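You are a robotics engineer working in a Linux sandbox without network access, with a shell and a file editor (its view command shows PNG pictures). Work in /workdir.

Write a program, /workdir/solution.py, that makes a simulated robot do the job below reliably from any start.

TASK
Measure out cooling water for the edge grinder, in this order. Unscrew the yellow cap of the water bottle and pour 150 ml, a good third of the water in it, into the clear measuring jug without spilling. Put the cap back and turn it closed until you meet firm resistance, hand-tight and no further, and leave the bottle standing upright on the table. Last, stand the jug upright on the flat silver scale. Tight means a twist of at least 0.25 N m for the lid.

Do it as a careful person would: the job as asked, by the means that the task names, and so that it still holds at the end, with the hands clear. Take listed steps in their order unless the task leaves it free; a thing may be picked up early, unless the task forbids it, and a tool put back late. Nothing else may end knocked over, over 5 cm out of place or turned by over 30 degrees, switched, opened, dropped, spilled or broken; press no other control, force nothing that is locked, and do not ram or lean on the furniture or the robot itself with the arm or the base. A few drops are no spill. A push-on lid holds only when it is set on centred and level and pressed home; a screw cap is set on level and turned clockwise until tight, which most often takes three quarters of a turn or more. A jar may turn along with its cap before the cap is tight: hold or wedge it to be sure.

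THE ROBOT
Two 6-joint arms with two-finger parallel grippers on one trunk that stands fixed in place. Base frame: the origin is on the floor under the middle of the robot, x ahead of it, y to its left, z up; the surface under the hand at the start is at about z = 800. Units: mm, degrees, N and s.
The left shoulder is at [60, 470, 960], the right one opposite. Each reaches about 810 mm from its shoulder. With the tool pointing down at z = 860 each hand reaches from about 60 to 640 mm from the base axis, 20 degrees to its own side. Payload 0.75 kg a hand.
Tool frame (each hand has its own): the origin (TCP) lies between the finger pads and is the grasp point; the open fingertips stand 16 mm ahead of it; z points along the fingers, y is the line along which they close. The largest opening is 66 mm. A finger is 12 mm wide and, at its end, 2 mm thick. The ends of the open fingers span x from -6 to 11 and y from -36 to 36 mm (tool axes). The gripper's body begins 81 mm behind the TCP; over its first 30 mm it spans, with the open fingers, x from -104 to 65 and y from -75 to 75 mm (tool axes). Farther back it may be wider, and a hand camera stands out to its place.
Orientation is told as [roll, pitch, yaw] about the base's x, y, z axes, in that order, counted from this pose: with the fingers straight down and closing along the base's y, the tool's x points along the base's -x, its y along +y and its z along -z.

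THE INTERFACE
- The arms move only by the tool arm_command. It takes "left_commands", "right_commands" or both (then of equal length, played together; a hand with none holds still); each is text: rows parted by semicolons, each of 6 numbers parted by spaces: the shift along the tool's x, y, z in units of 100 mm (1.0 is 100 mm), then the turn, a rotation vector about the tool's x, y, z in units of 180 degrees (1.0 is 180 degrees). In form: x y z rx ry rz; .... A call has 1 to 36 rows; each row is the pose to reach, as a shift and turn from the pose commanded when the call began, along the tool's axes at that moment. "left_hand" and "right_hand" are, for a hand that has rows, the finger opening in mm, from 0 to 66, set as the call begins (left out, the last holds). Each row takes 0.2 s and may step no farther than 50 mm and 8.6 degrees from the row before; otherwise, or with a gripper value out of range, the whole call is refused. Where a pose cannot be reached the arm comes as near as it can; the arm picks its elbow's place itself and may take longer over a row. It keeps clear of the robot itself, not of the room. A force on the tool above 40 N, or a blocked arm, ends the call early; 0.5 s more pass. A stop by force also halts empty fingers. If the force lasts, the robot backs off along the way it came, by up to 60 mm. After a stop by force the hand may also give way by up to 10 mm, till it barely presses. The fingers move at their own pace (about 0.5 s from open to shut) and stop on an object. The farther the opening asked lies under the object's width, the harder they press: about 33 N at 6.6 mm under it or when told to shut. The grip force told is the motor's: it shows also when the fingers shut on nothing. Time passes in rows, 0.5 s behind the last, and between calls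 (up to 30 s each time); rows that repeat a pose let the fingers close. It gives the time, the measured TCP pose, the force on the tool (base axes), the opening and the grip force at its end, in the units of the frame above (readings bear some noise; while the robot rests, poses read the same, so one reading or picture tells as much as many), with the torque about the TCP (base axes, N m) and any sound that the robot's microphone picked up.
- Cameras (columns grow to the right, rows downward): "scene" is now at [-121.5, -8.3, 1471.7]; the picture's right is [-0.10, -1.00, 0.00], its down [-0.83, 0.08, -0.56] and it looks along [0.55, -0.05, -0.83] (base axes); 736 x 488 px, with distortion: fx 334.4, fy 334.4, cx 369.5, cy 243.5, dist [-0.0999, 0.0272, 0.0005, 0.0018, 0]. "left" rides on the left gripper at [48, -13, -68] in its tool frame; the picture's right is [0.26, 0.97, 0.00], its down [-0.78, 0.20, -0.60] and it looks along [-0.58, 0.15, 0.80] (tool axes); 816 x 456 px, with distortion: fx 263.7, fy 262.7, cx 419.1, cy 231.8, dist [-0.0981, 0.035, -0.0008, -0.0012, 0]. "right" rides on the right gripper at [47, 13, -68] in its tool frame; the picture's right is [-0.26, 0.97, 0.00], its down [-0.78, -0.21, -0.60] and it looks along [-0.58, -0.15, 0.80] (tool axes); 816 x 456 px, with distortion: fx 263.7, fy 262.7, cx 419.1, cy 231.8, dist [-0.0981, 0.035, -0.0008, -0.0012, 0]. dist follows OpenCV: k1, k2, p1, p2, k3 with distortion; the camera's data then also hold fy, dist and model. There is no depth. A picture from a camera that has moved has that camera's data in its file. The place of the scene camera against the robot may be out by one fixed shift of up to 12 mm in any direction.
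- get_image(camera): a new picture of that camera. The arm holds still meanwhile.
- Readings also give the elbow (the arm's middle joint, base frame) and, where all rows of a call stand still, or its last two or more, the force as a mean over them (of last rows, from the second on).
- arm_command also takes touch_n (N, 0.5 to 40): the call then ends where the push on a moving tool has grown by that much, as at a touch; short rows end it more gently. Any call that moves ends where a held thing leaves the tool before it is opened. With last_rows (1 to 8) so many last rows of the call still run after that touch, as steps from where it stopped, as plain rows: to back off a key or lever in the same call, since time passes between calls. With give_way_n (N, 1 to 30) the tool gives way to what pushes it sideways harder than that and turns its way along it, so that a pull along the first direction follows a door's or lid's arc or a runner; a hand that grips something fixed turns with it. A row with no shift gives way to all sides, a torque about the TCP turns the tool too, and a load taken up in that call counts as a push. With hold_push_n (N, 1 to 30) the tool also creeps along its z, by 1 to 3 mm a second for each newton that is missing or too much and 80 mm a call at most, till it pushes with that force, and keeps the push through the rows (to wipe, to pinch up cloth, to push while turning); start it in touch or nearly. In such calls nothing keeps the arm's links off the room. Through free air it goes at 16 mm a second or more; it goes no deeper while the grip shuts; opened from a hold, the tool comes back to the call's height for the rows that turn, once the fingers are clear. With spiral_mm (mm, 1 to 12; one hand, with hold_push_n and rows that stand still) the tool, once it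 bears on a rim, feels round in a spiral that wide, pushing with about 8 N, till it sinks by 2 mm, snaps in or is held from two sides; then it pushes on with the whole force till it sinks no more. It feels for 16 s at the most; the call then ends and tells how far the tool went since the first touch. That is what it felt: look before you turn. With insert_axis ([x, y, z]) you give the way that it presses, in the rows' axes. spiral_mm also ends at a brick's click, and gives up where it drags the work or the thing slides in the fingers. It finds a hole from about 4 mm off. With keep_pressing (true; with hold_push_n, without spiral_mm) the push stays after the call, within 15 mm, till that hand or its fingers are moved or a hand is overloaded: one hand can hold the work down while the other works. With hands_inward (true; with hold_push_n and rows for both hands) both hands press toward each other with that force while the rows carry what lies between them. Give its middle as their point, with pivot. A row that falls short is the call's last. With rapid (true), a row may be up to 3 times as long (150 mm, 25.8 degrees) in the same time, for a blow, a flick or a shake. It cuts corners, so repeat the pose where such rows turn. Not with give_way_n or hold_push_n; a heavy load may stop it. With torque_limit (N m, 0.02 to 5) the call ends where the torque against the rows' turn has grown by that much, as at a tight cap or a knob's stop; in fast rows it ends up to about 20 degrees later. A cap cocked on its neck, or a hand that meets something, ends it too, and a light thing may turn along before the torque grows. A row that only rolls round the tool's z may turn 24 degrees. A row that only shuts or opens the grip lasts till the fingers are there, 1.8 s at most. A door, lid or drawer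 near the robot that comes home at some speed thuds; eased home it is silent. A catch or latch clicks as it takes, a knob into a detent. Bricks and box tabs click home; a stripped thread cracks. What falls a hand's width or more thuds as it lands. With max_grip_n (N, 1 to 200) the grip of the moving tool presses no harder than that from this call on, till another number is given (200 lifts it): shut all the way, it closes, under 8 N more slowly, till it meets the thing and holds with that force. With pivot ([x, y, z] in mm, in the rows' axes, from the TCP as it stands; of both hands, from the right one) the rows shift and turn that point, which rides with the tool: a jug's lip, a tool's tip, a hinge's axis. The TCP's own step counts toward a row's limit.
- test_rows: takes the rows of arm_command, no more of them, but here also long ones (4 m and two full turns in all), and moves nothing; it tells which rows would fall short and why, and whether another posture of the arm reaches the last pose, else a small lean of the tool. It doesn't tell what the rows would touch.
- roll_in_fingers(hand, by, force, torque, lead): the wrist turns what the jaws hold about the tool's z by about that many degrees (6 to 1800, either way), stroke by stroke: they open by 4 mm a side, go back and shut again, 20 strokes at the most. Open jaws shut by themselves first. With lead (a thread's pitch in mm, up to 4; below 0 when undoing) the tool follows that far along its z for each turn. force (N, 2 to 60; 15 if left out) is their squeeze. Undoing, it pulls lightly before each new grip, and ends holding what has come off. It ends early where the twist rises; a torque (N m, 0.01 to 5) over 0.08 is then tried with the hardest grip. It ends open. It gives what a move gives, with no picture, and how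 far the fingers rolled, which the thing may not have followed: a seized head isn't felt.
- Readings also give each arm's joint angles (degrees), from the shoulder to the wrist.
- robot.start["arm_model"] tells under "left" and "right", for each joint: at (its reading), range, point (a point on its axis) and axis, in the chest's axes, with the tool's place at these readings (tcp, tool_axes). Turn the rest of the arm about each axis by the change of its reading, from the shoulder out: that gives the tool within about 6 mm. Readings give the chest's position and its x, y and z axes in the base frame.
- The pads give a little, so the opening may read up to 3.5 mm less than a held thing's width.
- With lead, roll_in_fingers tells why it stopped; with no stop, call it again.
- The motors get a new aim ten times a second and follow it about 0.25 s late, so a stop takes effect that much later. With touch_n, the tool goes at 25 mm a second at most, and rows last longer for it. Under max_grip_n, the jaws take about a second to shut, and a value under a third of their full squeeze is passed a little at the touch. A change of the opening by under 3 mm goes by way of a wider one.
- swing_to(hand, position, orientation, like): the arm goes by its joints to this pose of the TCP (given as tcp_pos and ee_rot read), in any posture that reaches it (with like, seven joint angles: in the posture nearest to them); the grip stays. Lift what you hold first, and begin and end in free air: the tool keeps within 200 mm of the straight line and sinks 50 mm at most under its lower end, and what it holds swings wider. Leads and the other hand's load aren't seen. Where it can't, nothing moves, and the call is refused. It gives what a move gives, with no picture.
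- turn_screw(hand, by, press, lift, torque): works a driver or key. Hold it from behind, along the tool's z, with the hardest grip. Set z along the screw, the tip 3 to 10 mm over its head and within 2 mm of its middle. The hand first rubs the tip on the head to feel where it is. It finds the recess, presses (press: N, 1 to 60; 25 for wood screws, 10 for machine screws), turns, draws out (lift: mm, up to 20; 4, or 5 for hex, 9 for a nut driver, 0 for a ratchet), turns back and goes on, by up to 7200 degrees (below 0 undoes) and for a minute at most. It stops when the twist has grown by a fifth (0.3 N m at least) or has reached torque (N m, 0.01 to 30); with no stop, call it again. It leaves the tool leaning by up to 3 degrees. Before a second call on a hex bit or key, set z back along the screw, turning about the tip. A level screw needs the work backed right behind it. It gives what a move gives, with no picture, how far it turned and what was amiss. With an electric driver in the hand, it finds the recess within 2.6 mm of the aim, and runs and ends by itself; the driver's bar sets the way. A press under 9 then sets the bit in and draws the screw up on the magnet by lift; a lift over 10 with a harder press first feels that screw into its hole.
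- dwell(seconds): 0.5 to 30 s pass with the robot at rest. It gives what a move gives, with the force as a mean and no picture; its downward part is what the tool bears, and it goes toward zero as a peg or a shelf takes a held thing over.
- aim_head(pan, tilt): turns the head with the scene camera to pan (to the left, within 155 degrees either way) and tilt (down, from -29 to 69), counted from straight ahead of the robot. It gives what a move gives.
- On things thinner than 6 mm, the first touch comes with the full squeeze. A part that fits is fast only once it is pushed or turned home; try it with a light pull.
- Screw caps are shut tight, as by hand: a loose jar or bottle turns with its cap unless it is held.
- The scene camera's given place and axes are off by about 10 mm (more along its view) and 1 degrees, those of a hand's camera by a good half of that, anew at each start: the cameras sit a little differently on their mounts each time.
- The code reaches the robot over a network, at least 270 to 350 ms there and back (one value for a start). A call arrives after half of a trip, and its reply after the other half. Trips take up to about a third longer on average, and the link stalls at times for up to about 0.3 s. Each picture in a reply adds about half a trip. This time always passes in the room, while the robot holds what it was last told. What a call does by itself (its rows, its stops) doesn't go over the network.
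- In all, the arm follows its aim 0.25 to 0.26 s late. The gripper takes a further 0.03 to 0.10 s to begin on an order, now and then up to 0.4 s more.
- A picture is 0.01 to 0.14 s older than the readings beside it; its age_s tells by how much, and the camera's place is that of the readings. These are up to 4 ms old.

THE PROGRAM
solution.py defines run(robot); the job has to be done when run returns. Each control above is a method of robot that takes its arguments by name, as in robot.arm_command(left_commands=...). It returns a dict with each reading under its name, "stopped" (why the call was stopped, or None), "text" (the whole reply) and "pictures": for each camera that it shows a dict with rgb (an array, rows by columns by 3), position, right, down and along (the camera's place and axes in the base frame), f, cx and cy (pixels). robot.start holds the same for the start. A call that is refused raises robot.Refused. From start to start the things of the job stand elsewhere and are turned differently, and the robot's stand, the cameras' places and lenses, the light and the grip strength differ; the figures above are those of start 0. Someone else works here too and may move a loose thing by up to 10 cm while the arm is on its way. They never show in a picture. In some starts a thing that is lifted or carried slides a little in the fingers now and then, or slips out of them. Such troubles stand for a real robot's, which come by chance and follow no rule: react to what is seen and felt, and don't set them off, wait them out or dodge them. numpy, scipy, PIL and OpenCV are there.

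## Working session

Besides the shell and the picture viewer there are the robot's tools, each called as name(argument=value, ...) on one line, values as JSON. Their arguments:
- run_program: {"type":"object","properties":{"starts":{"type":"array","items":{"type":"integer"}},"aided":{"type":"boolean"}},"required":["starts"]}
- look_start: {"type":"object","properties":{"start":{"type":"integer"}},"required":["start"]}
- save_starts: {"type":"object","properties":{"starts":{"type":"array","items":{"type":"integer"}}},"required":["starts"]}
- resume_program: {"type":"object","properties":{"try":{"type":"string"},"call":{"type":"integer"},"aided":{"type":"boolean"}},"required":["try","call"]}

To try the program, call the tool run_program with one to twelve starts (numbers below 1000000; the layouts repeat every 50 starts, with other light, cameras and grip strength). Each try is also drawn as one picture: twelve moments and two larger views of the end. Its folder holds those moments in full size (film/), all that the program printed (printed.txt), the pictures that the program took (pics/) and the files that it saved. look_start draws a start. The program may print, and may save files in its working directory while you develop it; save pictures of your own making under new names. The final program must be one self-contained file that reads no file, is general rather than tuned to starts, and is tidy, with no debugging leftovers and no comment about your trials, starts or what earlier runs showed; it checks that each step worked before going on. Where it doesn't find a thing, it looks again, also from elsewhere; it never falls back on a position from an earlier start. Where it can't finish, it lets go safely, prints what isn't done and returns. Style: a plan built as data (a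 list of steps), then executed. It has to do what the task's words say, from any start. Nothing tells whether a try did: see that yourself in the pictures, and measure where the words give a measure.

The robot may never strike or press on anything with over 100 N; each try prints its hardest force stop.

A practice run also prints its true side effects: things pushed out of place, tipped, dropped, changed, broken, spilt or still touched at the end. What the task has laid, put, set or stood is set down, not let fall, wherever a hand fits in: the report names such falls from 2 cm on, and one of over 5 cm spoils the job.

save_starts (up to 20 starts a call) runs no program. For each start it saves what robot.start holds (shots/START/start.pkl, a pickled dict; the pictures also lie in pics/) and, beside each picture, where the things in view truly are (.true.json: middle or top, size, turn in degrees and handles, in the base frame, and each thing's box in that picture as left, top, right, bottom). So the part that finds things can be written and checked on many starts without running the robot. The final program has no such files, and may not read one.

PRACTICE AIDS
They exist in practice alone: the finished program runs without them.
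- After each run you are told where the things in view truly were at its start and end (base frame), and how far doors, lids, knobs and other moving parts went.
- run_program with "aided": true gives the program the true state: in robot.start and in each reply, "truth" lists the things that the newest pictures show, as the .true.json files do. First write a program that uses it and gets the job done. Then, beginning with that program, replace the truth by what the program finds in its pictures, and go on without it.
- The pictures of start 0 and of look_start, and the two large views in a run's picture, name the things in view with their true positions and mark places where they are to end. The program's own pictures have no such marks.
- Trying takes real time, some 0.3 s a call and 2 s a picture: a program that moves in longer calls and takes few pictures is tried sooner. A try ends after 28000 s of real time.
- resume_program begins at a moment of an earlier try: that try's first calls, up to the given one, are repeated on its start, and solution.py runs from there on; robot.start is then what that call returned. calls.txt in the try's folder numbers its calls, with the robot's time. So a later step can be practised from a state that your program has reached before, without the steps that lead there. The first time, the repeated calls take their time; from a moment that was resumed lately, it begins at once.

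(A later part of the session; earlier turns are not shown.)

```bash
cd /workdir && sed -n 1,380p dev/s3_job.py
```

```text
# ---------------------------------------------------------------- what is known of the room

BOTTLE_BALLS = np.array([[0.0, 0, z, 33] for z in range(20, 141, 15)] + [[0, 0, 160, 27], [0, 0, 180, 18], [0, 0, 202, 16]])
HANDLE_BALLS = np.array([[x, 0, z, 12] for x in (70, JUG_HANDLE - 12) for z in range(42, 119, 19)])
JUG_BALLS = np.array([[*(toward(a) * np.interp(z, [0, 125, 145], [JUG_BASE, JUG_RIM - 1, rim_radius(a)]) + z * UP), 2]
                      for z in (25, 55, 85, 115, 130, 145) for a in range(0, 360, 10)] + list(HANDLE_BALLS))
NO_BALLS = np.zeros((0, 4))
RESTS = {"left": Pose([280, 400, 1180], tool_axes(-18, 65)), "right": Pose([280, -400, 1180], tool_axes(18, 65))}


class Job:
    """The robot, and where the things are. The bottle's and the jug's poses are those of their bases."""

    def __init__(self, robot):
        self.robot = robot
        readings = dict(robot.start)
        self.left, self.right = self.arms = [Arm(robot, readings, name) for name in ("left", "right")]
        self.eye = self.scale = self.jug = self.stand = self.felt = None
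        self.glass = NO_BALLS
        self.bottle_hold = self.cap_hold = self.jug_hold = None  # poses in the holding hand's frame
        self.neck_shift = np.zeros(3)  # from where the left arm puts the neck to where the right camera sees it
        self.tilt_reached = 0.0

    @property
    def bottle(self):
        return self.left.pose @ self.bottle_hold if self.bottle_hold else self.stand

    @property
    def neck(self):
        return self.bottle.shifted(self.neck_shift)

    def holding(self, bottle):
        """The left hand's pose that gives the bottle this pose."""
        return bottle @ self.bottle_hold.inverse()

    def look(self, pictures=1):
        taken = [self.robot.get_image(camera="scene")["pictures"]["scene"] for _ in range(pictures)]
        return View(dict(taken[0], rgb=np.mean([picture["rgb"] for picture in taken], 0)), self.eye)

    def obstacles(self, arm, **instead):
        """What an arm has to keep clear of. The bottle and the jug may be given other poses, or None."""
        other = self.left if arm is self.right else self.right
        poses = {"bottle": self.bottle, "jug": self.jug, "other": other.pose, **instead}
        things = [placed(balls, poses[name]) for name, balls in (("bottle", BOTTLE_BALLS), ("jug", JUG_BALLS)) if poses[name]]
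        return np.vstack([self.glass, other.balls(other.solve(poses["other"] or RESTS[other.name])), *things])

    def free_places(self, radius, near):
        """Places where the bare table was seen all round, the nearest first."""
        beside = abs(self.scale.inverse() @ self.felt)[:, :2] - [SCALE_LENGTH / 2, SCALE_WIDTH / 2]
        around = self.felt[:, None] + radius * toward(np.arange(0.0, 360, 45))
        seen = (cdist(around.reshape(-1, 3), self.felt).min(1).reshape(-1, 8) < 35).all(1)
        return sorted(self.felt[seen & (norm(beside.clip(0)) > radius + 15)], key=lambda place: norm(place - near))

    def rest(self, arm):
        if norm(arm.target.p - RESTS[arm.name].p) > 20:
            arm.sweep(RESTS[arm.name])


def taken_up(arm, poses, width=OPEN, load=NO_BALLS):
    return np.vstack([balls for pose in poses for balls in (arm.balls(arm.solve(pose), width), placed(load, pose))])


def room(arm, poses, obstacles, width=OPEN, load=NO_BALLS):
    """The least gap that an arm and its load leave in these poses; far below zero where it cannot reach them."""
    for pose in poses:
        if arm.slack(pose) < 0:
            return arm.slack(pose) - 1000
    return gap(taken_up(arm, poses, width, load), obstacles)


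# ---------------------------------------------------------------- finding the things

SURVEY = [(25, 380, 1170, -20, 70, -25), (45, 435, 1130, 15, 82, 40), (62, 420, 1130, 20, 55, -10), (45, 330, 1120, 0, 100, 0)]
JUG_VIEWS = [(25, 35), (0, 45), (45, 25), (20, 55), (-25, 30), (-20, 50), (0, 25), (12, 30), (-12, 38)]


def survey_with(arm):
    """Pictures of the table from four postures, each with its joint readings."""
    taken = []
    for heading, reach, z, lean, dip, roll in SURVEY:
        axes = about_z(heading * arm.side) @ turn([-lean * arm.side, 0, 0]) @ tool_axes(0, dip, roll * arm.side)
        arm.sweep(Pose(at_height(arm.shoulder + toward(heading * arm.side) * reach, z), axes), grip=OPEN)
        arm.wait(0.5)
        taken.append((arm.look(), arm.solve(arm.pose, arm.joints)))
    arm.mount = find_mount(arm, [view for view, _ in taken])
    return taken


def find_bottle(job, views):
    """The pose of the bottle, standing closed on the table, or None."""
    for view in views:
        for middle in yellow_spots(view):
            guess = Pose(at_height(view.on_level(middle, TABLE + RING_AND_CAP[:, 1].mean()), TABLE))
            if norm(guess.p - job.left.shoulder) < 780:
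                found = fit_yellow([view], guess, RING_AND_CAP, [3, 3, 0.01], least=0.5)
                if found:
                    return found
    return None


def look_for_jug(job, arm, expected, views=(), within=125.0):
    """The jug's pose, from these views and then from more and more of the arm's, until its rim stands out clearly."""
    rim = expected + JUG_HEIGHT * UP
    evidence = [rim_evidence(view, rim[2]) for view in views]
    for bearing, rise in JUG_VIEWS:
        direction = about_z(heading_of(arm.shoulder - rim) + arm.side * bearing) @ about_y(-rise)[:, 0]
        poses = [arm.facing(rim, rim + distance * direction) for distance in range(260, 600, 40)]
        around = job.obstacles(arm)
        pose = next((pose for pose in poses if arm.slack(pose) > 0 and pose.p[2] > 1070
                     and gap(np.vstack([arm.balls(q) for q in arm.way_to(pose)]), around) > 30), None)
        if not pose:
            continue
        arm.sweep(pose)
        evidence.append(rim_evidence(arm.look(), rim[2]))
        found, score = find_rim(evidence, rim[2], rim, within)
        note('  jug', (bearing, rise), found.p, heading_of(found.R[:, 0]), 'score', score)
        if score > 7 and norm(found.p - rim) < 8 or score > 9 and len(evidence) >= 3:
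            return found.shifted(-JUG_HEIGHT * UP)
    raise Trouble("the jug is not to be seen standing upright")


def jug_is_at(jug, views):
    """The jug's pose as the views show it, if that is next to the given one; else None."""
    rim = jug.p + JUG_HEIGHT * UP
    found, score = find_rim([rim_evidence(view, rim[2]) for view in views], rim[2], rim, 110)
    note('  jug at', found.p - rim, heading_of(found.R[:, 0]), 'score', score)
    return jug.shifted(found.p - rim) if score > 5.5 and norm(found.p - rim) < 8 else None


def find_things(job):
    for arm in job.arms:
        arm.swing(Pose([300, -480 * arm.side, 1160], tool_axes(0, 90)))
    job.robot.aim_head(pan=-8 if job.eye else 3, tilt=47)
    job.eye = None
    scene = job.look(pictures=2)
    job.eye, grain = scene.pose, table_grain(scene)
    taken, sightings, felt = [], [], []
    for arm in job.arms:
        for view, joints in survey_with(arm):
            taken.append((arm, view, joints - arm.offsets))
            placing = register(view.seen_from(arm.forward(joints) @ arm.mount), grain)
            if placing:
                view, pixels, points = placing
                some = np.linspace(0, len(pixels) - 1, 40).astype(int)
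                sightings.append((arm, joints, view.rays(pixels[some]) @ view.pose.R, scene.project(points[some])))
                felt.append(scene.project(points))
        job.rest(arm)
        if sum(sighting[0] is arm for sighting in sightings) < 3:
            raise Trouble(f"the {arm.name} camera does not recognise the table")
    job.eye = calibrate(scene, job.arms, sightings)
    views = [scene.seen_from(job.eye)] + [view.seen_from(arm.forward(q + arm.offsets) @ arm.mount) for arm, view, q in taken]
    job.felt = thinned(views[0].on_level(np.vstack(felt), TABLE), 25)
    job.glass = np.array([[x, y, TABLE + z, 16] for x, y, _ in find_glass(views[0]) for z in (60, 115, 165)]).reshape(-1, 4)
    job.scale = next(filter(None, map(find_scale, views)), None)
    job.stand = find_bottle(job, [job.look()] + views)
    if not job.scale or not job.stand:
        raise Trouble(f"the {'bottle' if job.scale else 'scale'} is not to be seen")
    rim, score = find_rim([rim_evidence(view, TABLE + JUG_HEIGHT) for view in views], TABLE + JUG_HEIGHT)
    job.jug = rim.shifted(-JUG_HEIGHT * UP)
    if score < 11:
        job.jug = look_for_jug(job, job.right, job.jug.p, [job.look(2)], within=400)
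        job.rest(job.right)
    note('found', job.stand.p, job.jug.p, heading_of(job.jug.R[:, 0]), score, job.scale.p, len(job.felt))


def check_jug(job):
    """Make sure that the jug still stands where it is thought to, or find it anew. Gives whether it did."""
    scene, before = job.look(2), job.jug
    if not jug_is_at(before, [scene]):
        found = look_for_jug(job, job.right, before.p, [scene])
        job.rest(job.right)
        if norm(found.p - before.p) > 8:
            job.jug = found
    return job.jug is before


# ---------------------------------------------------------------- the bottle

BOTTLE_GRIP = np.array([0.0, 0.0, 100.0])
BOTTLE_GRASP = Pose(BOTTLE_GRIP + [11, 0, 0], tool_axes(0, 0))
FULL_WEIGHT, NEWTON_PER_ML = 4.3, 0.00981


def best_side(job, place):
    """An upright bottle's pose at a place, turned to where the left hand best gets at it, and the room there."""
    options, around = [], job.obstacles(job.left, bottle=None, other=None)
    for veer in sorted(range(-90, 91, 10), key=abs):
        bottle = Pose(place, about_z(heading_of(place - job.left.shoulder) + veer))
        spare = room(job.left, [bottle.shifted(z * UP) @ BOTTLE_GRASP for z in (0, 60, 120, 185)], around)
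        options.append((min(spare, 20) - 0.1 * abs(veer), bottle, spare))
        if spare > 20:
            break
    return max(options, key=lambda option: option[0])[1:]


def close_in_on_bottle(job):
    """Bring the open left fingers round the cap; False if the bottle or the jug is no longer where it was."""
    arm = job.left
    job.stand, spare = best_side(job, job.stand.p)
    note('side', heading_of(job.stand.R[:, 0]) - heading_of(job.stand.p - arm.shoulder), spare)
    if spare < 0:
        raise Trouble("there is no room to take the bottle")
    axes = job.stand.R @ tool_axes(0, 50)
    arm.sweep(Pose(job.stand @ [0, 0, MOUTH] - 75 * axes[:, 2], axes), grip=OPEN)
    views = [arm.look()]
    seen = fit_yellow(views, job.stand, RING_AND_CAP, [5, 5, 0.5], least=0.5)
    if not seen:
        return False
    arm.sweep(seen.shifted(185 * UP) @ BOTTLE_GRASP)
    arm.move(seen.shifted(135 * UP) @ BOTTLE_GRASP, mm=10)
    seen = check_jug(job) and fit_yellow([arm.look()], seen, RING_AND_CAP, [3, 3, 1], least=0.4)
    if not seen:
        arm.move(arm.target.shifted(60 * UP))
        return False
    job.stand = Pose(at_height(seen.p, TABLE), seen.R)
    return True


def note_hold(job):
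    """See how the bottle sits in the left fingers now. Gives how far its mouth has shifted in them."""
    arm, before = job.left, job.bottle_hold
    if arm.width < 45:
        raise Trouble("the bottle slipped out of the fingers")
    job.bottle_hold = fit_label(arm.look().seen_from(arm.mount), BOTTLE_GRASP.inverse(), BOTTLE_GRASP.inverse() @ BOTTLE_GRIP) or before
    return norm(job.bottle_hold @ CAP_EDGE - before @ CAP_EDGE)


def take_bottle(job):
    arm = job.left
    for _ in range(4):
        if job.bottle_hold:
            return
        job.rest(arm)
        job.stand = find_bottle(job, (look() for look in (job.look, arm.look, job.right.look)))
        if not job.stand:
            raise Trouble("the bottle is not to be seen standing closed on the table")
        if close_in_on_bottle(job):
            grasp = job.stand @ BOTTLE_GRASP
            arm.move(grasp.shifted(85 * UP), mm=8)
            arm.settle(arm.target, mm=1.5, tries=2)
            arm.move(grasp, mm=7)
            arm.grip(0)
            tell(arm, 'grip')
            if not 48 < arm.width < 62:
                raise Trouble("the fingers missed the bottle")
            job.bottle_hold = arm.pose.inverse() @ job.stand
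            note_hold(job); truth('water bottle')
            arm.load = FULL_WEIGHT - NEWTON_PER_ML * WANTED_ML * (job.tilt_reached > 0)
            arm.move(grasp.shifted(15 * UP), mm=3)
    raise Trouble("the bottle could not be taken")


def carry_bottle(job, bottle):
    """Carry the upright bottle to a pose, no higher than what is in the way asks for."""
    arm = job.left
    here, there = arm.target, job.holding(bottle)
    load, around = placed(BOTTLE_BALLS, job.bottle_hold), job.obstacles(arm, bottle=None)
    options = []
    for z in np.arange(max(here.p[2], there.p[2]), 1140, 15):
        start, end = (Pose(at_height(pose.p, z), pose.R) for pose in (here, there))
        way = [start] + [arm.forward(q) for q in arm.way_to(end, start, pace=0.45)]
        options.append((gap(taken_up(arm, way, arm.width, load), around), way))
        if options[-1][0] > 25:
            break
    spare, way = max(options, key=lambda option: option[0])
    note('carry', way[0].p[2], spare)
    if spare < 0:
        raise Trouble("there is no room to carry the bottle")
    arm.move(*way, there, mm=18)
    if note_hold(job) > 2.5:
        arm.move(job.holding(bottle), mm=4, degrees=1.5)


def present_bottle(job):
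    """Hold the bottle upright where the right hand can work on it from above."""
    take_bottle(job)
    places = [np.array([x, y, z]) for z in (900.0, 925.0) for y in (-140, -110, -170) for x in (270, 240, 210, 310)]
    poses = [Pose(place, about_z(heading_of(place - job.left.shoulder))) for place in places]
    load, around = placed(BOTTLE_BALLS, job.bottle_hold), job.obstacles(job.left, bottle=None, other=None)
    carry_bottle(job, max(poses, key=lambda pose: min(35, room(job.left, [job.holding(pose)], around, load=load))))
    tell(job.left, 'station'); truth('water bottle')


def let_bottle_go(job):
    arm = job.left
    job.bottle_hold, arm.load = None, 0.0
    arm.grip(OPEN)
    arm.move(Pose(at_height(arm.target.p, TABLE + 300), arm.target.R), mm=9)
    job.rest(arm)


def place_for_bottle(job):
    """Where to stand the bottle: near where it stood, with room for the hand, and out of the jug's way."""
    options, start, end = [], job.jug.p, at_height(job.scale @ PAN, TABLE)
    legs = plan_legs(job, bottle=None)
    way = np.vstack([[*start, JUG_HANDLE], [*end, JUG_HANDLE]] + [leg.balls() for leg in legs])
    for place in [job.stand.p] + job.free_places(40, job.stand.p)[:70]:
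        clear = min(gap(placed(BOTTLE_BALLS, Pose(place)), balls) for balls in (way, job.obstacles(job.left, bottle=None, other=None)))
        if clear > 15 or not options:
            bottle, spare = best_side(job, place)
            options.append((min(clear, 35) + 2 * min(spare, 20) - 0.03 * norm(place - job.stand.p), bottle))
            if clear > 35 and spare > 20:
                break
    return max(options, key=lambda option: option[0])[1]


def set_bottle_down(job, place):
    arm = job.left
    carry_bottle(job, place.shifted(25 * UP))
    arm.move(job.holding(place.shifted(6 * UP)), mm=3)
    note_hold(job)
    arm.settle(job.holding(place.shifted(5 * UP)), mm=2.5, degrees=0.7, tries=2)
    arm.move(job.holding(place.shifted(-1 * UP)), mm=1.5)
    tell(arm, 'down')
    arm.load = 0.0
    arm.move(job.holding(place.shifted(-1.5 * UP)), mm=0.2)
    note_hold(job); tell(arm, 'down2'); truth('water bottle')
    if job.bottle.p[2] > TABLE + 8:
        raise Trouble("the bottle does not come down onto the table")
    job.stand = place
    let_bottle_go(job)


def stand_bottle(job):
    if job.bottle_hold:
        check_jug(job)
        set_bottle_down(job, place_for_bottle(job))
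    seen = find_bottle(job, (look() for look in (job.look, job.left.look, job.right.look))); truth('water bottle', 'lid')
    if not seen:
        raise Trouble("the bottle is not to be seen standing closed on the table")
    job.stand = seen


# ---------------------------------------------------------------- the cap

CAP_GRASP, CAP_OPENING = 213.0, 52.0
CAP_IN_HAND = Pose([0, 0.4, CAP_GRASP], np.diag([1.0, -1.0, -1.0]))
SEATED = THREAD_PITCH * THREAD_TURN / 360
STROKE = 160.0
FIRM_TWIST, LEAST_TWIST = 0.38, 0.29  # N m


def over_bottle(job, height, roll):
    """The right hand's pose on the bottle's axis, pointing down at it."""
    place = job.neck @ [0, 0, height]
    axes = tool_axes(heading_of(place - job.right.shoulder), 90, roll + job.right.offsets[5])
    return Pose(place, turn_onto(UP, job.neck.R[:, 2]) @ axes)


def holds_cap(arm):
    return 25 < arm.width < 36


def sight_neck(job, profile, stops, grip=None):
    """Look down at the neck from these heights and rolls, and note where it is. Gives the last view."""
    taken = []
    for height, roll in stops:
        job.right.sweep(over_bottle(job, MOUTH + height, roll), grip)
        view = job.right.look()
        taken.append((view, job.left.pose.inverse() @ view.pose))
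        seen = fit_yellow([view.seen_from(job.left.pose @ pose) for view, pose in taken], job.neck, profile, [5, 5, 2])
        if not seen:
            raise Trouble("the bottle's neck is not to be seen")
        job.neck_shift = seen.p - job.bottle.p
    note('neck shift', job.neck_shift, 'axis', job.neck.R[:, 2] * 57.3)
    return view


def grip_cap(job, roll):
    arm = job.right
    arm.sweep(over_bottle(job, MOUTH + 60, 0), CAP_OPENING)
    sight_neck(job, RING_AND_CAP, [(40, 0), (26, roll)])
    arm.move(over_bottle(job, CAP_GRASP, roll), mm=4)
    arm.settle(over_bottle(job, CAP_GRASP, roll))
    arm.grip(0)
    tell(arm, 'cap')
    if not holds_cap(arm):
        raise Trouble("the fingers missed the cap")
```

```bash
cd /workdir && sed -n 380,750p dev/s3_job.py
```

```text
def regrip_cap(job, roll):
    arm = job.right
    arm.grip(46)
    arm.screw(roll - arm.roll)
    seen = fit_yellow([arm.look()], job.neck, RING_AND_CAP, [3, 3, 0.5])
    if not seen:
        raise Trouble("the cap is not to be seen on the bottle")
    job.neck_shift = at_height(seen.p - job.bottle.p, job.neck_shift[2])
    arm.settle(over_bottle(job, CAP_GRASP, roll))
    arm.grip(0)
    if not holds_cap(arm):
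        raise Trouble("the fingers missed the cap")


def unscrew_cap(job):
    arm = job.right
    if job.cap_hold:
        return
    present_bottle(job)
    grip_cap(job, STROKE)
    for _ in range(4):
        arm.screw(-20, THREAD_PITCH, degrees=3)
        arm.screw(20 - 2 * STROKE, THREAD_PITCH)
        seat, before = arm.target, job.bottle.inverse() @ arm.pose.p
        tell(arm, 'unscrewed'); note('seat', job.neck.inverse() @ arm.pose.p)
        arm.draw_back(15, mm=2)
        if holds_cap(arm) and (job.bottle.inverse() @ arm.pose.p)[2] > before[2] + 8:
            job.cap_hold = CAP_IN_HAND
            arm.draw_back(35)
            note_cap(job, arm.look()); truth('lid')
            job.rest(arm)
            return
        arm.grip(46)
        arm.move(seat, mm=3)
        regrip_cap(job, STROKE)
    raise Trouble("the cap does not come off")


def note_cap(job, view):
    """See how the cap sits in the right fingers now."""
    seen = holds_cap(job.right) and fit_yellow([view.seen_from(job.right.mount)], job.cap_hold, CAP, [4, 0.5, 4])
    if not seen:
        raise Trouble("the cap is not to be seen in the fingers")
    job.cap_hold = seen


def cap_on_neck(job):
    """Where the held cap's edge is, counted from its place on the closed bottle."""
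    return job.right.pose @ job.cap_hold @ CAP_EDGE - job.neck @ CAP_EDGE


def set_cap_on(job):
    """Line the held cap up with the ring on the bottle's neck, and lower it until it sits on the thread."""
    arm = job.right

    def cap_at(height, aside):
        pose = over_bottle(job, CAP_GRASP, -STROKE)
        return pose.shifted(job.neck @ (CAP_EDGE + height * UP) + aside - pose @ job.cap_hold @ CAP_EDGE)

    arm.sweep(over_bottle(job, MOUTH + 60, 0))
    note_cap(job, sight_neck(job, RING, [(45, 0), (40, -STROKE)]))
    drift = np.zeros(3)
    for aside in [np.zeros(3)] * 2 + list(1.5 * toward(np.arange(0.0, 360, 60))):
        arm.move(cap_at(17, aside), mm=4)
        note_cap(job, arm.look())
        arm.settle(cap_at(14, aside - drift), mm=0.6)
        above = cap_on_neck(job)
        note('above', above); arm.look(); truth('water bottle', 'lid')
        arm.move(arm.target @ Pose([0, 0, 14 - SEATED + 3]), mm=1.5)
        note('on', cap_on_neck(job)); tell(arm); tell(job.left); arm.look(); truth('water bottle', 'lid')
        if cap_on_neck(job)[2] < SEATED + 3.5:
            job.cap_hold = None
            return
        drift = at_height(cap_on_neck(job) - above, 0)
    raise Trouble("the cap does not go onto the neck")


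def twist(job):
    """The torque between cap and bottle, as both wrists feel it."""
    return (job.right.moment[2] - job.left.moment[2]) / 2


def tighten_cap(job):
    """Turn the cap on in small steps, until it resists firmly or the fingers slip on it."""
    arm, twists = job.right, []
    while len(twists) < 110:
        if arm.roll > STROKE:
            regrip_cap(job, -60)
        arm.screw(4 if twists and twists[-1] > 0.15 else 8, THREAD_PITCH, degrees=4)
        twists.append(twist(job))
        note('twist', arm.roll, arm.joints[5] - arm.goal[5], arm.moment[2], job.left.moment[2], (job.neck.inverse() @ arm.pose.p))
        if len(twists) >= 4 and min(twists[-4:]) > LEAST_TWIST or min(twists[-2:]) > LEAST_TWIST and twists[-1] > FIRM_TWIST:
            return
    raise Trouble("the cap does not get tight")


def close_bottle(job):
    arm = job.right
    present_bottle(job)
    if job.cap_hold:
        set_cap_on(job)
        arm.screw(0.75 * THREAD_TURN, THREAD_PITCH)
    else:
        grip_cap(job, -STROKE)
    tighten_cap(job)
    arm.grip(CAP_OPENING)
    arm.draw_back(50)
    seen = fit_yellow([arm.look()], job.neck, RING_AND_CAP, [4, 4, 2], least=0.5); truth('water bottle', 'lid')
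    job.rest(arm)
    if not seen:
        raise Trouble("the cap is not to be seen sitting level on the bottle")


# ---------------------------------------------------------------- pouring

WAITING_TILT, BRIM_TILT, POURING_TILT = 64.0, 75.0, 84.5


def pouring_way(job):
    """The bottle's pose over the jug as a function of its tilt, from the side that leaves the most room."""
    def way(heading, side, height):
        def bottle_at(tilt):
            axes = about_z(heading) @ turn([-side * tilt, 0, 0])
            back = np.interp(tilt, [0, 45, 60], [155, 45, 22])
            above = np.interp(tilt, [0, 45, 60, 68, 85], [165, 130, 62, 42, 28])
            lip = rim + (height + above) * UP - back * toward(heading + 90 * side)
            return Pose(lip - axes @ [0, side * MOUTH_RADIUS, MOUTH], axes)
        return bottle_at

    options, rim = [], job.jug.p + JUG_HEIGHT * UP
    to_jug = (rim - job.left.shoulder)[:2]
    load, around = placed(BOTTLE_BALLS, job.bottle_hold), job.obstacles(job.left, bottle=None, other=None)
    for side, veer, height in product((1, -1), (0, 15, -15, 30, -30), (0, 12, 25)):
        bottle_at = way(heading_of(to_jug) - side * np.degrees(np.arcsin(135 / norm(to_jug))) + veer, side, height)
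        poses = [job.holding(bottle_at(tilt)) for tilt in (0, 15, 30, 45, 55, 62, 68, 76, 88)]
        spare = room(job.left, poses, around, job.left.width, load)
        options.append((min(spare, 14) - 0.1 * abs(veer) - 0.15 * height + 2 * side, spare, bottle_at))
        options[-1][2].dbg = side, veer, height
    _, spare, bottle_at = max(options, key=lambda option: option[0])
    note('pour way', bottle_at.dbg, spare)
    if spare < 3:
        raise Trouble("there is no room to pour")
    return bottle_at


def tilt_bottle(job, bottle_at, start, end, degrees):
    tilts = np.linspace(start, end, int(abs(end - start) / degrees) + 2)[1:]
    job.left.follow([job.holding(bottle_at(tilt)) for tilt in tilts])


def bottle_tilt(job):
    return angle_between(UP, job.bottle.R[:, 2])


def bring_mouth_over_jug(job):
    """Tilt the bottle over the jug, short of pouring, and make sure that the jug is under its mouth."""
    check_jug(job)
    for _ in range(3):
        bottle_at = pouring_way(job)
        carry_bottle(job, bottle_at(0))
        tilt_bottle(job, bottle_at, 0, 45, 2.5)
        note_hold(job)
        tilt = 45
        if check_jug(job):
            tilt_bottle(job, bottle_at, 45, WAITING_TILT, 1.5)
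            note_hold(job)
            tilt = WAITING_TILT
            if check_jug(job):
                return bottle_at
        tilt_bottle(job, bottle_at, tilt, 0, 2.5)
    raise Trouble("the jug does not stay in one place")


def pour_water(job):
    """Tilt the bottle as far as leaves the rest of its water standing level with the lip."""
    arm = job.left
    if job.tilt_reached > POURING_TILT - 0.3:
        return
    bottle_at = bring_mouth_over_jug(job)
    tilt_bottle(job, bottle_at, WAITING_TILT, BRIM_TILT, 1)
    tilt = POURING_TILT - 1.5
    tilt_bottle(job, bottle_at, BRIM_TILT, tilt, 0.3)
    arm.load = FULL_WEIGHT - NEWTON_PER_ML * WANTED_ML
    for _ in range(4):
        missing = POURING_TILT - bottle_tilt(job)
        if missing > 0.15:
            tilt_bottle(job, bottle_at, tilt, tilt + 0.85 * missing, 0.3)
            tilt += 0.85 * missing
        else:
            arm.wait(2)
        note('tilt', tilt, bottle_tilt(job), angle_between(UP, -arm.pose.R[:, 0]))
    job.tilt_reached = bottle_tilt(job)
    note_hold(job); note('TILT', job.tilt_reached, bottle_tilt(job), angle_between(UP, -arm.pose.R[:, 0])); truth('water bottle')
    tilt_bottle(job, bottle_at, tilt, WAITING_TILT, 2)
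    tilt_bottle(job, bottle_at, WAITING_TILT, 0, 2.5)
    if job.tilt_reached < POURING_TILT - 0.3:
        raise Trouble("the bottle was not tilted far enough")


# ---------------------------------------------------------------- the jug

RIM_OPENING, JUG_LIFT, JUG_WEIGHT = 40.0, 28.0, 3.1


class Leg:
    """One carry of the jug, pinched by its wall: the hand's poses from coming in to having left."""

    def __init__(self, arm, jug, place, dip, side, veer, end_veer):
        def pinch(base, veer):
            heading = about_z(heading_of(base - arm.shoulder) + 5 * side + veer)
            return Pose(base + heading @ [np.interp(dip, [40, 90], [19, 0]), 53 * side, JUG_HEIGHT - 20],
                        heading @ turn([-4 * side, 0, 0]) @ tool_axes(0, dip))

        self.arm, self.take, self.put = arm, pinch(jug.p, veer), pinch(place, end_veer)
        self.hold = self.take.inverse() @ jug
        self.from_handle = abs(heading_of(jug.inverse() @ self.take.p))
        top = max(jug.p[2], place[2]) + JUG_LIFT
        self.lifted, self.over = self.take.shifted((top - jug.p[2]) * UP), self.put.shifted((top - place[2]) * UP)
        self.before, self.after = self.take.shifted(60 * UP), self.put.shifted(60 * UP)
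        self.merit = 0.5 * dip - 0.1 * (abs(veer) + abs(end_veer))
        self.dbg = arm.name, dip, side, veer, end_veer, place

    def balls(self):
        """The room that the arm and the jug take up on their way."""
        carried = [self.take, self.lifted, *self.lifted.line_to(self.over, 35, 20), self.put]
        return np.vstack([taken_up(self.arm, [self.before, self.after], RIM_OPENING),
                          taken_up(self.arm, carried, RIM_OPENING, placed(JUG_BALLS[::2], self.hold))])


def aloof(pose):
    """A pose of the hand well clear of the jug, from which it can come straight to the given one."""
    return Pose(pose.p + 60 * UP - 60 * toward(heading_of(-np.cross(pose.R[:, 1], -UP))), pose.R)


def possible_legs(job, arm, jug, place, end_veers, **instead):
    """The ways in which an arm can carry the jug to a place, the best first."""
    legs = [Leg(arm, jug, place, *choice) for choice in product((75, 60, 50, 42), (1, -1), range(-60, 61, 12), end_veers)]
    around = job.obstacles(arm, jug=None, other=None, **instead)
    for leg in sorted(legs, key=lambda leg: -leg.merit):
        poses = [leg.before, leg.after, aloof(leg.before), aloof(leg.after), leg.take, leg.put]
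        if (45 < leg.from_handle < 130 and all(arm.slack(pose) > 0 for pose in poses)
                and gap(arm.balls(arm.solve(leg.take), RIM_OPENING), placed(HANDLE_BALLS, jug)) > 8
                and gap(leg.balls(), around) > 10):
            yield leg


def plan_legs(job, **instead):
    """The carries that bring the jug onto the scale: one if a hand reaches that far, else two by way of the table."""
    pan = job.scale @ PAN

    def onto_pan(jug, arms):
        legs = (next(possible_legs(job, arm, jug, pan + short * unit(at_height(arm.shoulder - pan, 0)), (0, 25, -25), **instead), None)
                for short in (0, 20) for arm in arms)
        return max(filter(None, legs), key=lambda leg: leg.merit - 0.4 * norm((leg.put @ leg.hold).p - pan), default=None)

    direct = onto_pan(job.jug, job.arms)
    if direct:
        return [direct]
    for place in job.free_places(JUG_BASE, at_height(pan, TABLE) + [-40, 170, 0])[:8]:
        for arm in job.arms:
            for first in islice(possible_legs(job, arm, job.jug, place, (0, 30, -30), **instead), 6):
                second = onto_pan(first.put @ first.hold, [job.right])
                if second:
                    return [first, second]
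    return []


def let_jug_go(job, arm):
    job.jug_hold, arm.load = None, 0.0
    arm.grip(RIM_OPENING)
    above = arm.target.shifted(60 * UP)
    arm.move(above, aloof(above), mm=8)
    job.rest(arm)


def set_jug_down(job, arm, put):
    arm.move(put, mm=2.5)
    tell(arm, 'put'); arm.look(); truth('measuring jug')
    arm.load = 0.0
    arm.move(put.shifted(-4 * UP), mm=1)
    tell(arm, 'put2'); arm.look(); truth('measuring jug')
    job.jug = put @ job.jug_hold
    let_jug_go(job, arm)


def carry_jug(job, leg):
    """Carry the jug one leg, unless it is no longer where the leg begins."""
    arm = leg.arm
    note('leg', leg.dbg)
    arm.sweep(aloof(leg.before), RIM_OPENING)
    arm.move(leg.before, mm=10)
    if not jug_is_at(job.jug, [job.look(2), arm.look()]):
        arm.move(aloof(leg.before))
        job.rest(arm)
        return
    arm.move(leg.take, mm=6)
    arm.grip(0)
    tell(arm, 'pinch'); arm.look(); truth('measuring jug')
    if not 0.8 < arm.width < 14:
        raise Trouble("the fingers missed the jug's wall")
    job.jug_hold, arm.load = leg.hold, JUG_WEIGHT
    arm.move(leg.lifted, mm=4)
    tell(arm, 'lifted'); arm.look(); truth('measuring jug')
    arm.move(leg.over, mm=10, degrees=3)
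    tell(arm, 'over'); arm.look(); truth('measuring jug')
    set_jug_down(job, arm, leg.put)


def stand_jug(job):
    check_jug(job)
    for _ in range(5):
        if job.jug.p[2] < TABLE + 5:
            job.scale = find_scale(job.look()) or job.scale
        elif norm(job.jug.p - job.scale @ PAN) < 35:
            return
        legs = plan_legs(job)
        if not legs:
            raise Trouble("no hand can bring the jug to the scale")
        carry_jug(job, legs[0])
        job.jug = look_for_jug(job, job.right, job.jug.p, [job.look(2)]); truth('measuring jug')
        job.rest(job.right)
    raise Trouble("the jug did not get onto the scale")


# ---------------------------------------------------------------- the plan

def recover(job):
    """After trouble: find out what is still held, and bring free hands out of the way."""
    for arm in job.arms:
        arm.swing(arm.pose)
    if job.cap_hold and not holds_cap(job.right):
        job.cap_hold = None
    if job.bottle_hold and job.left.width < 45:
        job.bottle_hold = None
    for arm in (job.right, job.left):
        if job.jug_hold and arm.load:
            raise Trouble("jug held")
        if arm is job.left and job.bottle_hold:
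            continue
        if arm is job.left or not job.cap_hold:
            arm.load = 0.0
            arm.grip(OPEN if abs(arm.pose.R[2, 2]) < 0.3 else 46)
        if arm.target.p[2] < 1150:
            arm.move(arm.target.shifted(max(45, 1085 - arm.target.p[2]) * UP), mm=8)
        job.rest(arm)


PLAN = [
    ("find the things", find_things),
    ("take the bottle", take_bottle),
    ("unscrew the cap", unscrew_cap),
    ("pour 150 ml into the jug", pour_water),
    ("screw the cap back on", close_bottle),
    ("stand the bottle on the table", stand_bottle),
    ("stand the jug on the scale", stand_jug),
]


def run(robot):
    job = Job(robot)
    for number, (name, step) in enumerate(PLAN):
        try:
            step(job)
        except (Trouble, robot.Refused) as trouble:
            print(f"Stopped: {trouble}. Not done: " + "; ".join(name for name, _ in PLAN[number:]) + ".")
            job.look(); job.left.look(); job.right.look(); truth('water bottle', 'lid', 'measuring jug')
            return
```

```bash
cd /workdir && cat dev/s2_see.py dev/s2b_find.py
```

```text
# ---------------------------------------------------------------- pictures

def blur(image, sigma):
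    return cv2.GaussianBlur(image, (0, 0), sigma)


def blur_within(image, mask, sigma):
    return blur(image * mask, sigma) / np.maximum(blur(mask, sigma), 1e-3)


def shrunk(mask, size):
    return cv2.erode(mask.astype(np.float32), np.ones((size, size), np.uint8))


def sample(image, pixels):
    return map_coordinates(image, [pixels[..., 1], pixels[..., 0]], order=1, mode="nearest")


class View:
    """A picture with the pose of its camera (axes: right, down, along)."""

    def __init__(self, picture, pose=None):
        self.picture = picture
        self.rgb = picture["rgb"]
        axes = np.column_stack([picture["right"], picture["down"], picture["along"]])
        self.pose = pose or Pose(picture["position"], turn(turn_vector(axes)))
        self.focal = np.array([picture["f"], picture.get("fy", picture["f"])], float)
        self.centre = np.array([picture["cx"], picture["cy"]], float)
        self.dist = np.array(picture.get("dist", np.zeros(5)), float)

    def seen_from(self, pose):
        return View(self.picture, pose)

    def distort(self, xy):
        k1, k2, p1, p2, k3 = self.dist
        x, y = xy[..., 0], xy[..., 1]
        r2 = x * x + y * y
        gain = 1 + r2 * (k1 + r2 * (k2 + r2 * k3))
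        return np.stack([x * gain + 2 * p1 * x * y + p2 * (r2 + 2 * x * x),
                         y * gain + 2 * p2 * x * y + p1 * (r2 + 2 * y * y)], -1)

    def project(self, points):
        local = self.pose.inverse() @ points
        xy = np.clip(local[..., :2] / np.maximum(local[..., 2:], 1e-3), -4, 4)
        return self.centre + self.focal * self.distort(xy)

    def rays(self, pixels):
        xy = seen = (np.asarray(pixels, float) - self.centre) / self.focal
        for _ in range(12):
            xy = xy + 0.7 * (seen - self.distort(xy))
        return unit(np.concatenate([xy, np.ones_like(xy[..., :1])], -1)) @ self.pose.R.T

    def on_level(self, pixels, z):
        rays = self.rays(pixels)
        return self.pose.p + rays * (z - self.pose.p[2]) / rays[..., 2:]

    def inside(self, pixels, border=3):
        return ((pixels > border) & (pixels < np.array(self.rgb.shape[1::-1]) - 1 - border)).all(-1)

    def plan(self, grid, z):
        """The picture laid onto a level grid at height z, and where it shows lit things."""
        pixels = self.project(grid.points(z, fine=2)).astype(np.float32)
        image = cv2.remap(self.rgb.astype(np.float32), pixels[..., 0], pixels[..., 1], cv2.INTER_CUBIC)
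        image = blur(image.clip(0), 0.9)[::2, ::2]
        light = image.mean(2)
        return image, shrunk((light > min(62, 0.5 * np.percentile(light, 80))) & (image.max(2) < 250), 5)


class Grid:
    """A level raster whose rows run along x and whose columns run along y."""

    def __init__(self, low, high, step):
        self.low, self.step = np.array(low[:2], float), step
        self.shape = tuple(((np.array(high[:2]) - self.low) / step).round().astype(int))

    def place(self, cells, z):
        xy = self.low + self.step * np.asarray(cells, float)
        return np.concatenate([xy, np.full_like(xy[..., :1], z)], -1)

    def points(self, z, fine=1):
        return self.place(np.moveaxis(np.indices(np.multiply(self.shape, fine)), 0, -1) / fine, z)


def edge_points(view, corners, counts):
    """Pixels along each side of a line through corners, with that side's normals."""
    points, normals = [], []
    for a, b, count in zip(corners, corners[1:], counts):
        line = a + (b - a) * np.linspace(0.12, 0.88, count)[:, None]
        pixels = view.project(line)
        points.append(pixels)
        normals.append(unit(view.project(line + 0.1 * unit(b - a)) - pixels)[:, ::-1] * [-1, 1])
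    return np.vstack(points), np.vstack(normals)


def best_start(images, outlines, starts, reach):
    """Of several parameters, those at which the images fall the most across outlines(x)."""
    def contrast(x):
        return sum((sample(image, points - reach * normals) - sample(image, points + reach * normals)).clip(-30, 30).mean()
                   for image, (points, normals) in zip(softened, outlines(x)))

    softened = [blur(image, reach / 2) for image in images]
    return max(np.array(list(starts), float), key=contrast)


def fit_outline(images, outlines, spread, reaches, least_step, x):
    """Fit parameters so that outlines(x) lie where the images fall along the outlines' normals.

    Gives the parameters and the share of the outlines' points that then lie on an edge.
    """
    for reach in reaches:
        offsets = np.arange(-reach, reach + 0.01, 0.1)
        edges = []
        for image, (points, normals) in zip(images, outlines(x)):
            probes = points[:, None] + offsets[:, None] * normals[:, None]
            fall = sample(image, probes - normals[:, None]) - sample(image, probes + normals[:, None])
            edges.append((points + offsets[fall.argmax(1), None] * normals, normals, fall.max(1) > least_step))
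        targets, normals, found = (np.concatenate(part) for part in zip(*edges))

        def misses(y):
            points = np.vstack([outline[0] for outline in outlines(y)])
            return ((points - targets) * normals).sum(1) * found

        loss = "soft_l1" if reach == reaches[0] else "cauchy"
        x = least_squares(lambda y: np.r_[misses(y) / 0.5, y / spread], x, loss=loss).x
    return x, np.mean(found & (abs(misses(x)) < 1))


# ---------------------------------------------------------------- calibration

TABLE_GRID = Grid((180, -540), (1000, 600), 2.0)
FINGERTIP = np.array([4.0, 0.0, 15.5])


def finger_edges(view, width=OPEN):
    """The outline of both fingers near their tips, in a view whose pose is given in the tool's frame."""
    edges = []
    for side in (-1, 1):
        corners = np.array([[14.0, 13.6, -11.8], [8.6, 1.2, 15.6], [8.6, 0.2, 15.6], [-1.3, 0, 15.2], [-17.8, 4.5, -31.8]])
        corners[:, 1] = 0.45 + side * (corners[:, 1] + width / 2)
        points, normals = edge_points(view, corners, (12, 0, 8, 24))
        edges.append((points, side * normals))
    return tuple(np.vstack(part) for part in zip(*edges))


def find_mount(arm, views):
    """The camera's true seat on the hand, from where the open fingers show in its pictures."""
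    darkness = -blur(np.mean([view.rgb.mean(2).clip(0, 130) for view in views], 0), 1)

    def outlines(x):
        return [finger_edges(views[0].seen_from(arm.mount.nudged(x)))]

    shifts = np.arange(-15.0, 16, 3)
    start = best_start([darkness], outlines, product(shifts, shifts, shifts[::2], [0], [0], [0]), 6)
    x, share = fit_outline([darkness], outlines, np.array([8, 8, 8, 0.4, 0.4, 0.4]), (12, 5, 3), 3, start)
    if share < 0.6:
        raise Trouble(f"the {arm.name} camera does not show its fingers")
    return arm.mount.nudged(x)


def table_grain(view):
    """The felt's grain in a view, laid onto the table and of even contrast, and where it shows."""
    image, mask = view.plan(TABLE_GRID, TABLE)
    light = np.log(image.mean(2) + 5)
    grain = light - blur_within(light, mask, 3)
    return grain * mask / np.sqrt(blur_within(grain * grain, mask, 4) + 1e-5), mask


def match_grain(grain, reference, reach, least, half=16):
    """Pairs of grid cells at which two pictures of the table show the same patch."""
    pairs = []
    edge = half + reach
    for i in range(edge, TABLE_GRID.shape[0] - edge, 18):
        for j in range(edge, TABLE_GRID.shape[1] - edge, 18):
            patch = np.s_[i - half:i + half + 1, j - half:j + half + 1]
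            if grain[1][patch].mean() < 0.9 or reference[1][patch].mean() < 0.8:
                continue
            around = reference[0][i - edge:i + edge + 1, j - edge:j + edge + 1]
            likeness = cv2.matchTemplate(around, grain[0][patch], cv2.TM_CCORR) / (2 * half + 1) ** 2
            a, b = np.unravel_index(likeness.argmax(), likeness.shape)
            if likeness[a, b] > least and 0 < min(a, b) and max(a, b) < 2 * reach:
                pairs.append([[i, j], np.array([i, j]) - reach + summit(likeness, (a, b))])
    return np.array(pairs).reshape(-1, 2, 2)


def summit(values, cell):
    """The place of a peak between the cells of an array."""
    place = np.array(cell, float)
    for axis, step in enumerate(np.eye(len(cell), dtype=int)):
        before, after = (values[tuple((cell + way * step) % values.shape)] for way in (-1, 1))
        place[axis] += 0.5 * (before - after) / min(before + after - 2 * values[tuple(cell)], -1e-9)
    return place


def register(view, reference):
    """Place a view by the table's grain. Gives the placed view, its pixels and their table points, or None."""
    best, pairs = view, np.zeros((0, 2, 2))
    for spin in (0, 3.5, -3.5, 7, -7, 10.5, -10.5):
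        spun = view.seen_from(view.pose.turned(about_z(spin)))
        found = match_grain(table_grain(spun), reference, 30, 0.2)
        if len(found) >= 8:
            agreed = cv2.findHomography(found[:, 0].copy(), found[:, 1].copy(), cv2.RANSAC, 1.5)[1].ravel() > 0
            if agreed.sum() > len(pairs):
                best, pairs = spun, found[agreed]
        if len(pairs) > 30:
            break
    for again in (False, True, True):
        if again:
            pairs = match_grain(table_grain(best), reference, 4, 0.3)
        if len(pairs) < (20 if again else 8):
            return None
        pixels, points = best.project(TABLE_GRID.place(pairs[:, 0], TABLE)), TABLE_GRID.place(pairs[:, 1], TABLE)

        def misses(x):
            return np.r_[(best.seen_from(best.pose.nudged(x)).project(points) - pixels).ravel() / 0.3, x[:3] / 30, x[3:] / 8]

        best = best.seen_from(best.pose.nudged(least_squares(misses, np.zeros(6), loss="cauchy" if again else "soft_l1").x))
    good = norm(best.project(points) - pixels) < 0.8
    return best, pixels[good], points[good]


def calibrate(scene, arms, sightings):
    """Find the joints' offsets and the cameras' true seats; gives the scene camera's true pose.

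    A sighting holds an arm, its joint readings, rays of its camera and the scene's pixels for the same table points.
    """
    def misses(x):
        eye = scene.seen_from(scene.pose.nudged(x[:6]))
        result = []
        for arm, joints, rays, scene_pixels in sightings:
            y = x[6 + 12 * arms.index(arm):][:12]
            camera = arm.forward(joints + y[:6]) @ arm.mount.nudged(y[6:], FINGERTIP)
            local = camera.inverse() @ eye.on_level(scene_pixels, TABLE)
            result.append(800 * (unit(local) - rays).ravel())
        return np.r_[np.concatenate(result), x / spread]

    spread = np.array([6, 6, 8, 0.8, 0.8, 0.8] + [1.5, 0.5, 0.7, 3, 3, 3, 0.2, 0.2, 0.2, 0.12, 0.12, 0.12] * len(arms))
    x = least_squares(misses, np.zeros(len(spread)), x_scale=spread).x
    note('calib', x[:6], x[6:18], x[18:], 'rms', misses(x).std(), len(sightings))
    for arm, y in zip(arms, x[6:].reshape(-1, 12)):
        arm.offsets = y[:6]
        arm.goal = arm.goal + y[:6]
        arm.mount = arm.mount.nudged(y[6:], FINGERTIP)
    return scene.pose.nudged(x[:6])


# ---------------------------------------------------------------- the yellow cap and ring

def yellowness(view):
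    rgb = balanced(view)
    excess = np.minimum(rgb[..., 0], 1.25 * rgb[..., 1]) - rgb[..., 2]
    return excess, excess / (rgb.max(2) + 25)


def yellow_spots(view, least_area=25):
    """The middle of each yellow spot, the largest first."""
    mask = cv2.morphologyEx((yellowness(view)[1] > 0.4).astype(np.uint8), cv2.MORPH_CLOSE, np.ones((3, 3), np.uint8))
    _, _, stats, middles = cv2.connectedComponentsWithStats(mask)
    areas = stats[1:, cv2.CC_STAT_AREA]
    return [middles[1 + k] for k in np.argsort(-areas) if areas[k] >= least_area]


def round_outline(view, pose, profile):
    """Pixels and outward normals of the outline of a round part of the bottle."""
    circle, normals = toward(np.arange(0.0, 360, 2)), toward(np.arange(0.0, 360, 7.5))[:, :2]
    pixels = view.project(pose @ np.vstack([radius * circle + z * UP for radius, z in profile]))
    return pixels[(pixels @ normals.T).argmax(0)], normals


def fit_yellow(views, bottle, profile, spread, least=0.35):
    """The bottle's pose, shifted so that a yellow part of it lies where the views show it; None if they don't."""
    spread = np.broadcast_to(spread, 3).astype(float)
    images = [yellowness(view)[0] for view in views]
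    shown = np.s_[25:] if profile is RING else np.s_[:]  # the held cap hides the far half of the bare ring

    def outlines(x):
        return [[part[shown] for part in round_outline(view, bottle.shifted(x), profile)] for view in views]

    shifts = [np.arange(-2 * (limit // 2), limit + 0.01, 2) for limit in np.minimum(2 * spread, [10, 10, 4])]
    start = best_start(images, outlines, product(*shifts), 3)
    x, share = fit_outline(images, outlines, spread, (6, 3, 2), 10, start)
    note('  yellow', len(profile), bottle.p + x, 'moved', x, 'share', round(share, 2), len(views))
    return bottle.shifted(x) if share > least else None


# ---------------------------------------------------------------- the label

def label_edge(view, bottle, z, outward):
    """Pixels and outward normals of the near side of the label's lower (-1) or upper (1) edge."""
    eye = bottle.inverse() @ view.pose.p
    angles = heading_of(eye) + np.linspace(-0.9, 0.9, 30) * np.degrees(np.arccos(min(LABEL_RADIUS / norm(eye[:2]), 0.9)))
    points = bottle @ (LABEL_RADIUS * toward(angles) + z * UP)
    pixels = view.project(points)
    normals = unit(np.gradient(pixels, axis=0))[:, ::-1] * [-1, 1]
    return pixels, normals * np.sign(((view.project(points + outward * bottle.R[:, 2]) - pixels) * normals).sum())


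def fit_label(view, bottle, pivot):
    """The held bottle's pose in the tool's frame, by the blue edges of its label; None if they don't show."""
    rgb = balanced(view)
    images = [255 * (rgb[..., 2] - rgb[..., 0]) / (blur(rgb[..., 2], 1) + 25)] * 2

    def outlines(x):
        return [label_edge(view, bottle.nudged(x, pivot), z, outward) for z, outward in ((LABEL_FOOT, -1), (LABEL_TOP, 1))]

    starts = product(np.arange(-15, 15.1, 1.5), range(-12, 13, 3), [0], [0], range(-12, 13, 3), [0])
    start = best_start(images, outlines, starts, 4)
    x, share = max((fit_outline(images, outlines, np.array([10, 1, 10, 0.01, 10, 2]), (12, 6, 3, 2), 8, first)
                    for first in (np.zeros(6), start)), key=lambda fit: fit[1])
    note('  label', x, 'share', round(share, 2))
    return bottle.nudged(x, pivot) if share > 0.35 else None


# ---------------------------------------------------------------- the jug

RIM_GRID = Grid((170, -360), (830, 450), 1.5)
RIM_YAWS = np.arange(0, 360, 15)


def rim_radius(angle):
    """The rim's radius at an angle from the handle; the spout lies opposite."""
    return JUG_RIM + (JUG_SPOUT - JUG_RIM) * np.exp(-(wrapped(angle - 180) / 17.7) ** 2)


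def rim_kernel(yaw):
    x, y = (np.indices((109, 109)) - 54) * RIM_GRID.step
    return np.exp(-0.5 * (np.hypot(x, y) - rim_radius(heading_of([x, y]) - yaw)) ** 2).astype(np.float32)


def rim_evidence(view, z):
    """How much each cell at height z looks like a clear rim: a bright line at which the tint changes."""
    image, mask = view.plan(RIM_GRID, z)
    mask = shrunk(mask, 3)

    def evened(values, sigma):
        for _ in range(2):
            values = np.clip(values / (1.25 * blur_within(abs(values), mask, sigma) + 1e-5), -3, 3)
        return (values - blur_within(values, mask, sigma)) * mask

    light = np.log(image.mean(2) + 5)
    tint = blur_within(np.log(image + 4) @ np.float32([-0.6, 1, -0.4]), mask, 2)
    to_eye = unit((view.pose.p - RIM_GRID.points(z))[..., :2]).astype(np.float32)
    step = (np.stack(np.gradient(tint), -1) * to_eye).sum(-1)
    return evened(light - blur_within(light, mask, 1.5), 10) + 0.6 * evened(step - blur_within(step, mask, 8), 14), mask


def find_rim(evidence, z, near=None, within=np.inf):
    """The pose of the likeliest rim (x toward the handle), and by how many standard deviations it stands out."""
    total, count = (sum(part) for part in zip(*evidence))
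    kernels = [rim_kernel(yaw) for yaw in RIM_YAWS]
    seen = cv2.filter2D(count, -1, kernels[0], borderType=cv2.BORDER_CONSTANT).clip(0)
    scores = np.array([cv2.filter2D(total, -1, k, borderType=cv2.BORDER_CONSTANT) for k in kernels]) / np.sqrt(seen + 100)
    scores /= 1.48 * np.median(abs(scores[0, seen > 200]))
    allowed = 1 if near is None else norm((RIM_GRID.points(z) - near)[..., :2]) < within
    cell = np.unravel_index((scores * allowed).argmax(), scores.shape)
    return refine_rim(total, cell[1:], z), scores[cell]


def refine_rim(total, cell, z):
    angles, yaws = np.arange(0.0, 360, 2), np.arange(0.0, 360, 3)
    rims = (rim_radius(angles - yaws[:, None])[..., None] * toward(angles))[..., :2] / RIM_GRID.step
    middles = cell + np.array(list(product(np.arange(-2, 2.1, 0.4), repeat=2)))
    lengths = norm(np.gradient(rims, axis=1))
    scores = np.array([(sample(total, (middle + rims)[..., ::-1]) * lengths).sum(1) for middle in middles])
    middle, yaw = np.unravel_index(scores.argmax(), scores.shape)
    return Pose(RIM_GRID.place(middles[middle], z), about_z(yaws[yaw]))


# ---------------------------------------------------------------- the scale and the stack of glass

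def scale_pattern(yaw):
    """Where the scale shows edges from above: round its smooth plate, at its display and at its button."""
    x, y = np.tensordot(about_z(-yaw)[:2, :2], (np.indices((141, 141)) - 70) * TABLE_GRID.step, 1)
    outside = np.maximum(abs(x) - SCALE_LENGTH / 2, abs(y) - SCALE_WIDTH / 2)
    controls = (abs(x + 86) < 13) & (abs(y) < 32) | (np.hypot(x + 86, y + 55) < 10)
    return blur(np.float32(np.maximum(0.5 * (outside > 0), controls | (abs(outside) < 4))), 1.5)


def find_scale(view):
    """The pose of the scale's top (x away from the display), or None."""
    grid = Grid((100, -560), (900, 450), TABLE_GRID.step)
    light = np.log(view.plan(grid, TABLE + SCALE_HEIGHT)[0].mean(2) + 5)
    edges = np.log(blur(abs(blur(light, 0.7) - blur(light, 2)), 1.5).clip(0.003, 0.04))
    likeness = np.array([cv2.matchTemplate(edges, scale_pattern(yaw), cv2.TM_CCOEFF_NORMED) for yaw in range(0, 360, 4)])
    cell = np.unravel_index(likeness.argmax(), likeness.shape)
    place = summit(likeness, cell)
    note('  scale', likeness[cell], likeness[30:60].max())
    return Pose(grid.place(place[1:] + 70, TABLE + SCALE_HEIGHT), about_z(4 * place[0])) if likeness[cell] > 0.55 else None


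def balanced(view):
    """The picture without its colour cast."""
    rgb = view.rgb.astype(np.float32)
    lit = rgb[(rgb.min(2) > 55) & (rgb.max(2) < 240)]
    cast = np.median(lit / lit.mean(1, keepdims=True), 0) if len(lit) > 500 else np.ones(3)
    return blur(rgb / cast.astype(np.float32), 0.7)


def find_glass(view):
    """Places on the table over which green glass is piled up."""
    rgb = balanced(view)
    green = blur((rgb[..., 1] > 1.2 * rgb[..., 0] + 3).astype(np.float32), 1.5)
    places = Grid((200, -500), (900, 650), 15).points(TABLE).reshape(-1, 3)
    column = [sample(green, view.project(places + z * UP)) for z in range(10, 160, 20)]
    return places[np.min(column, 0) > 0.4]
```

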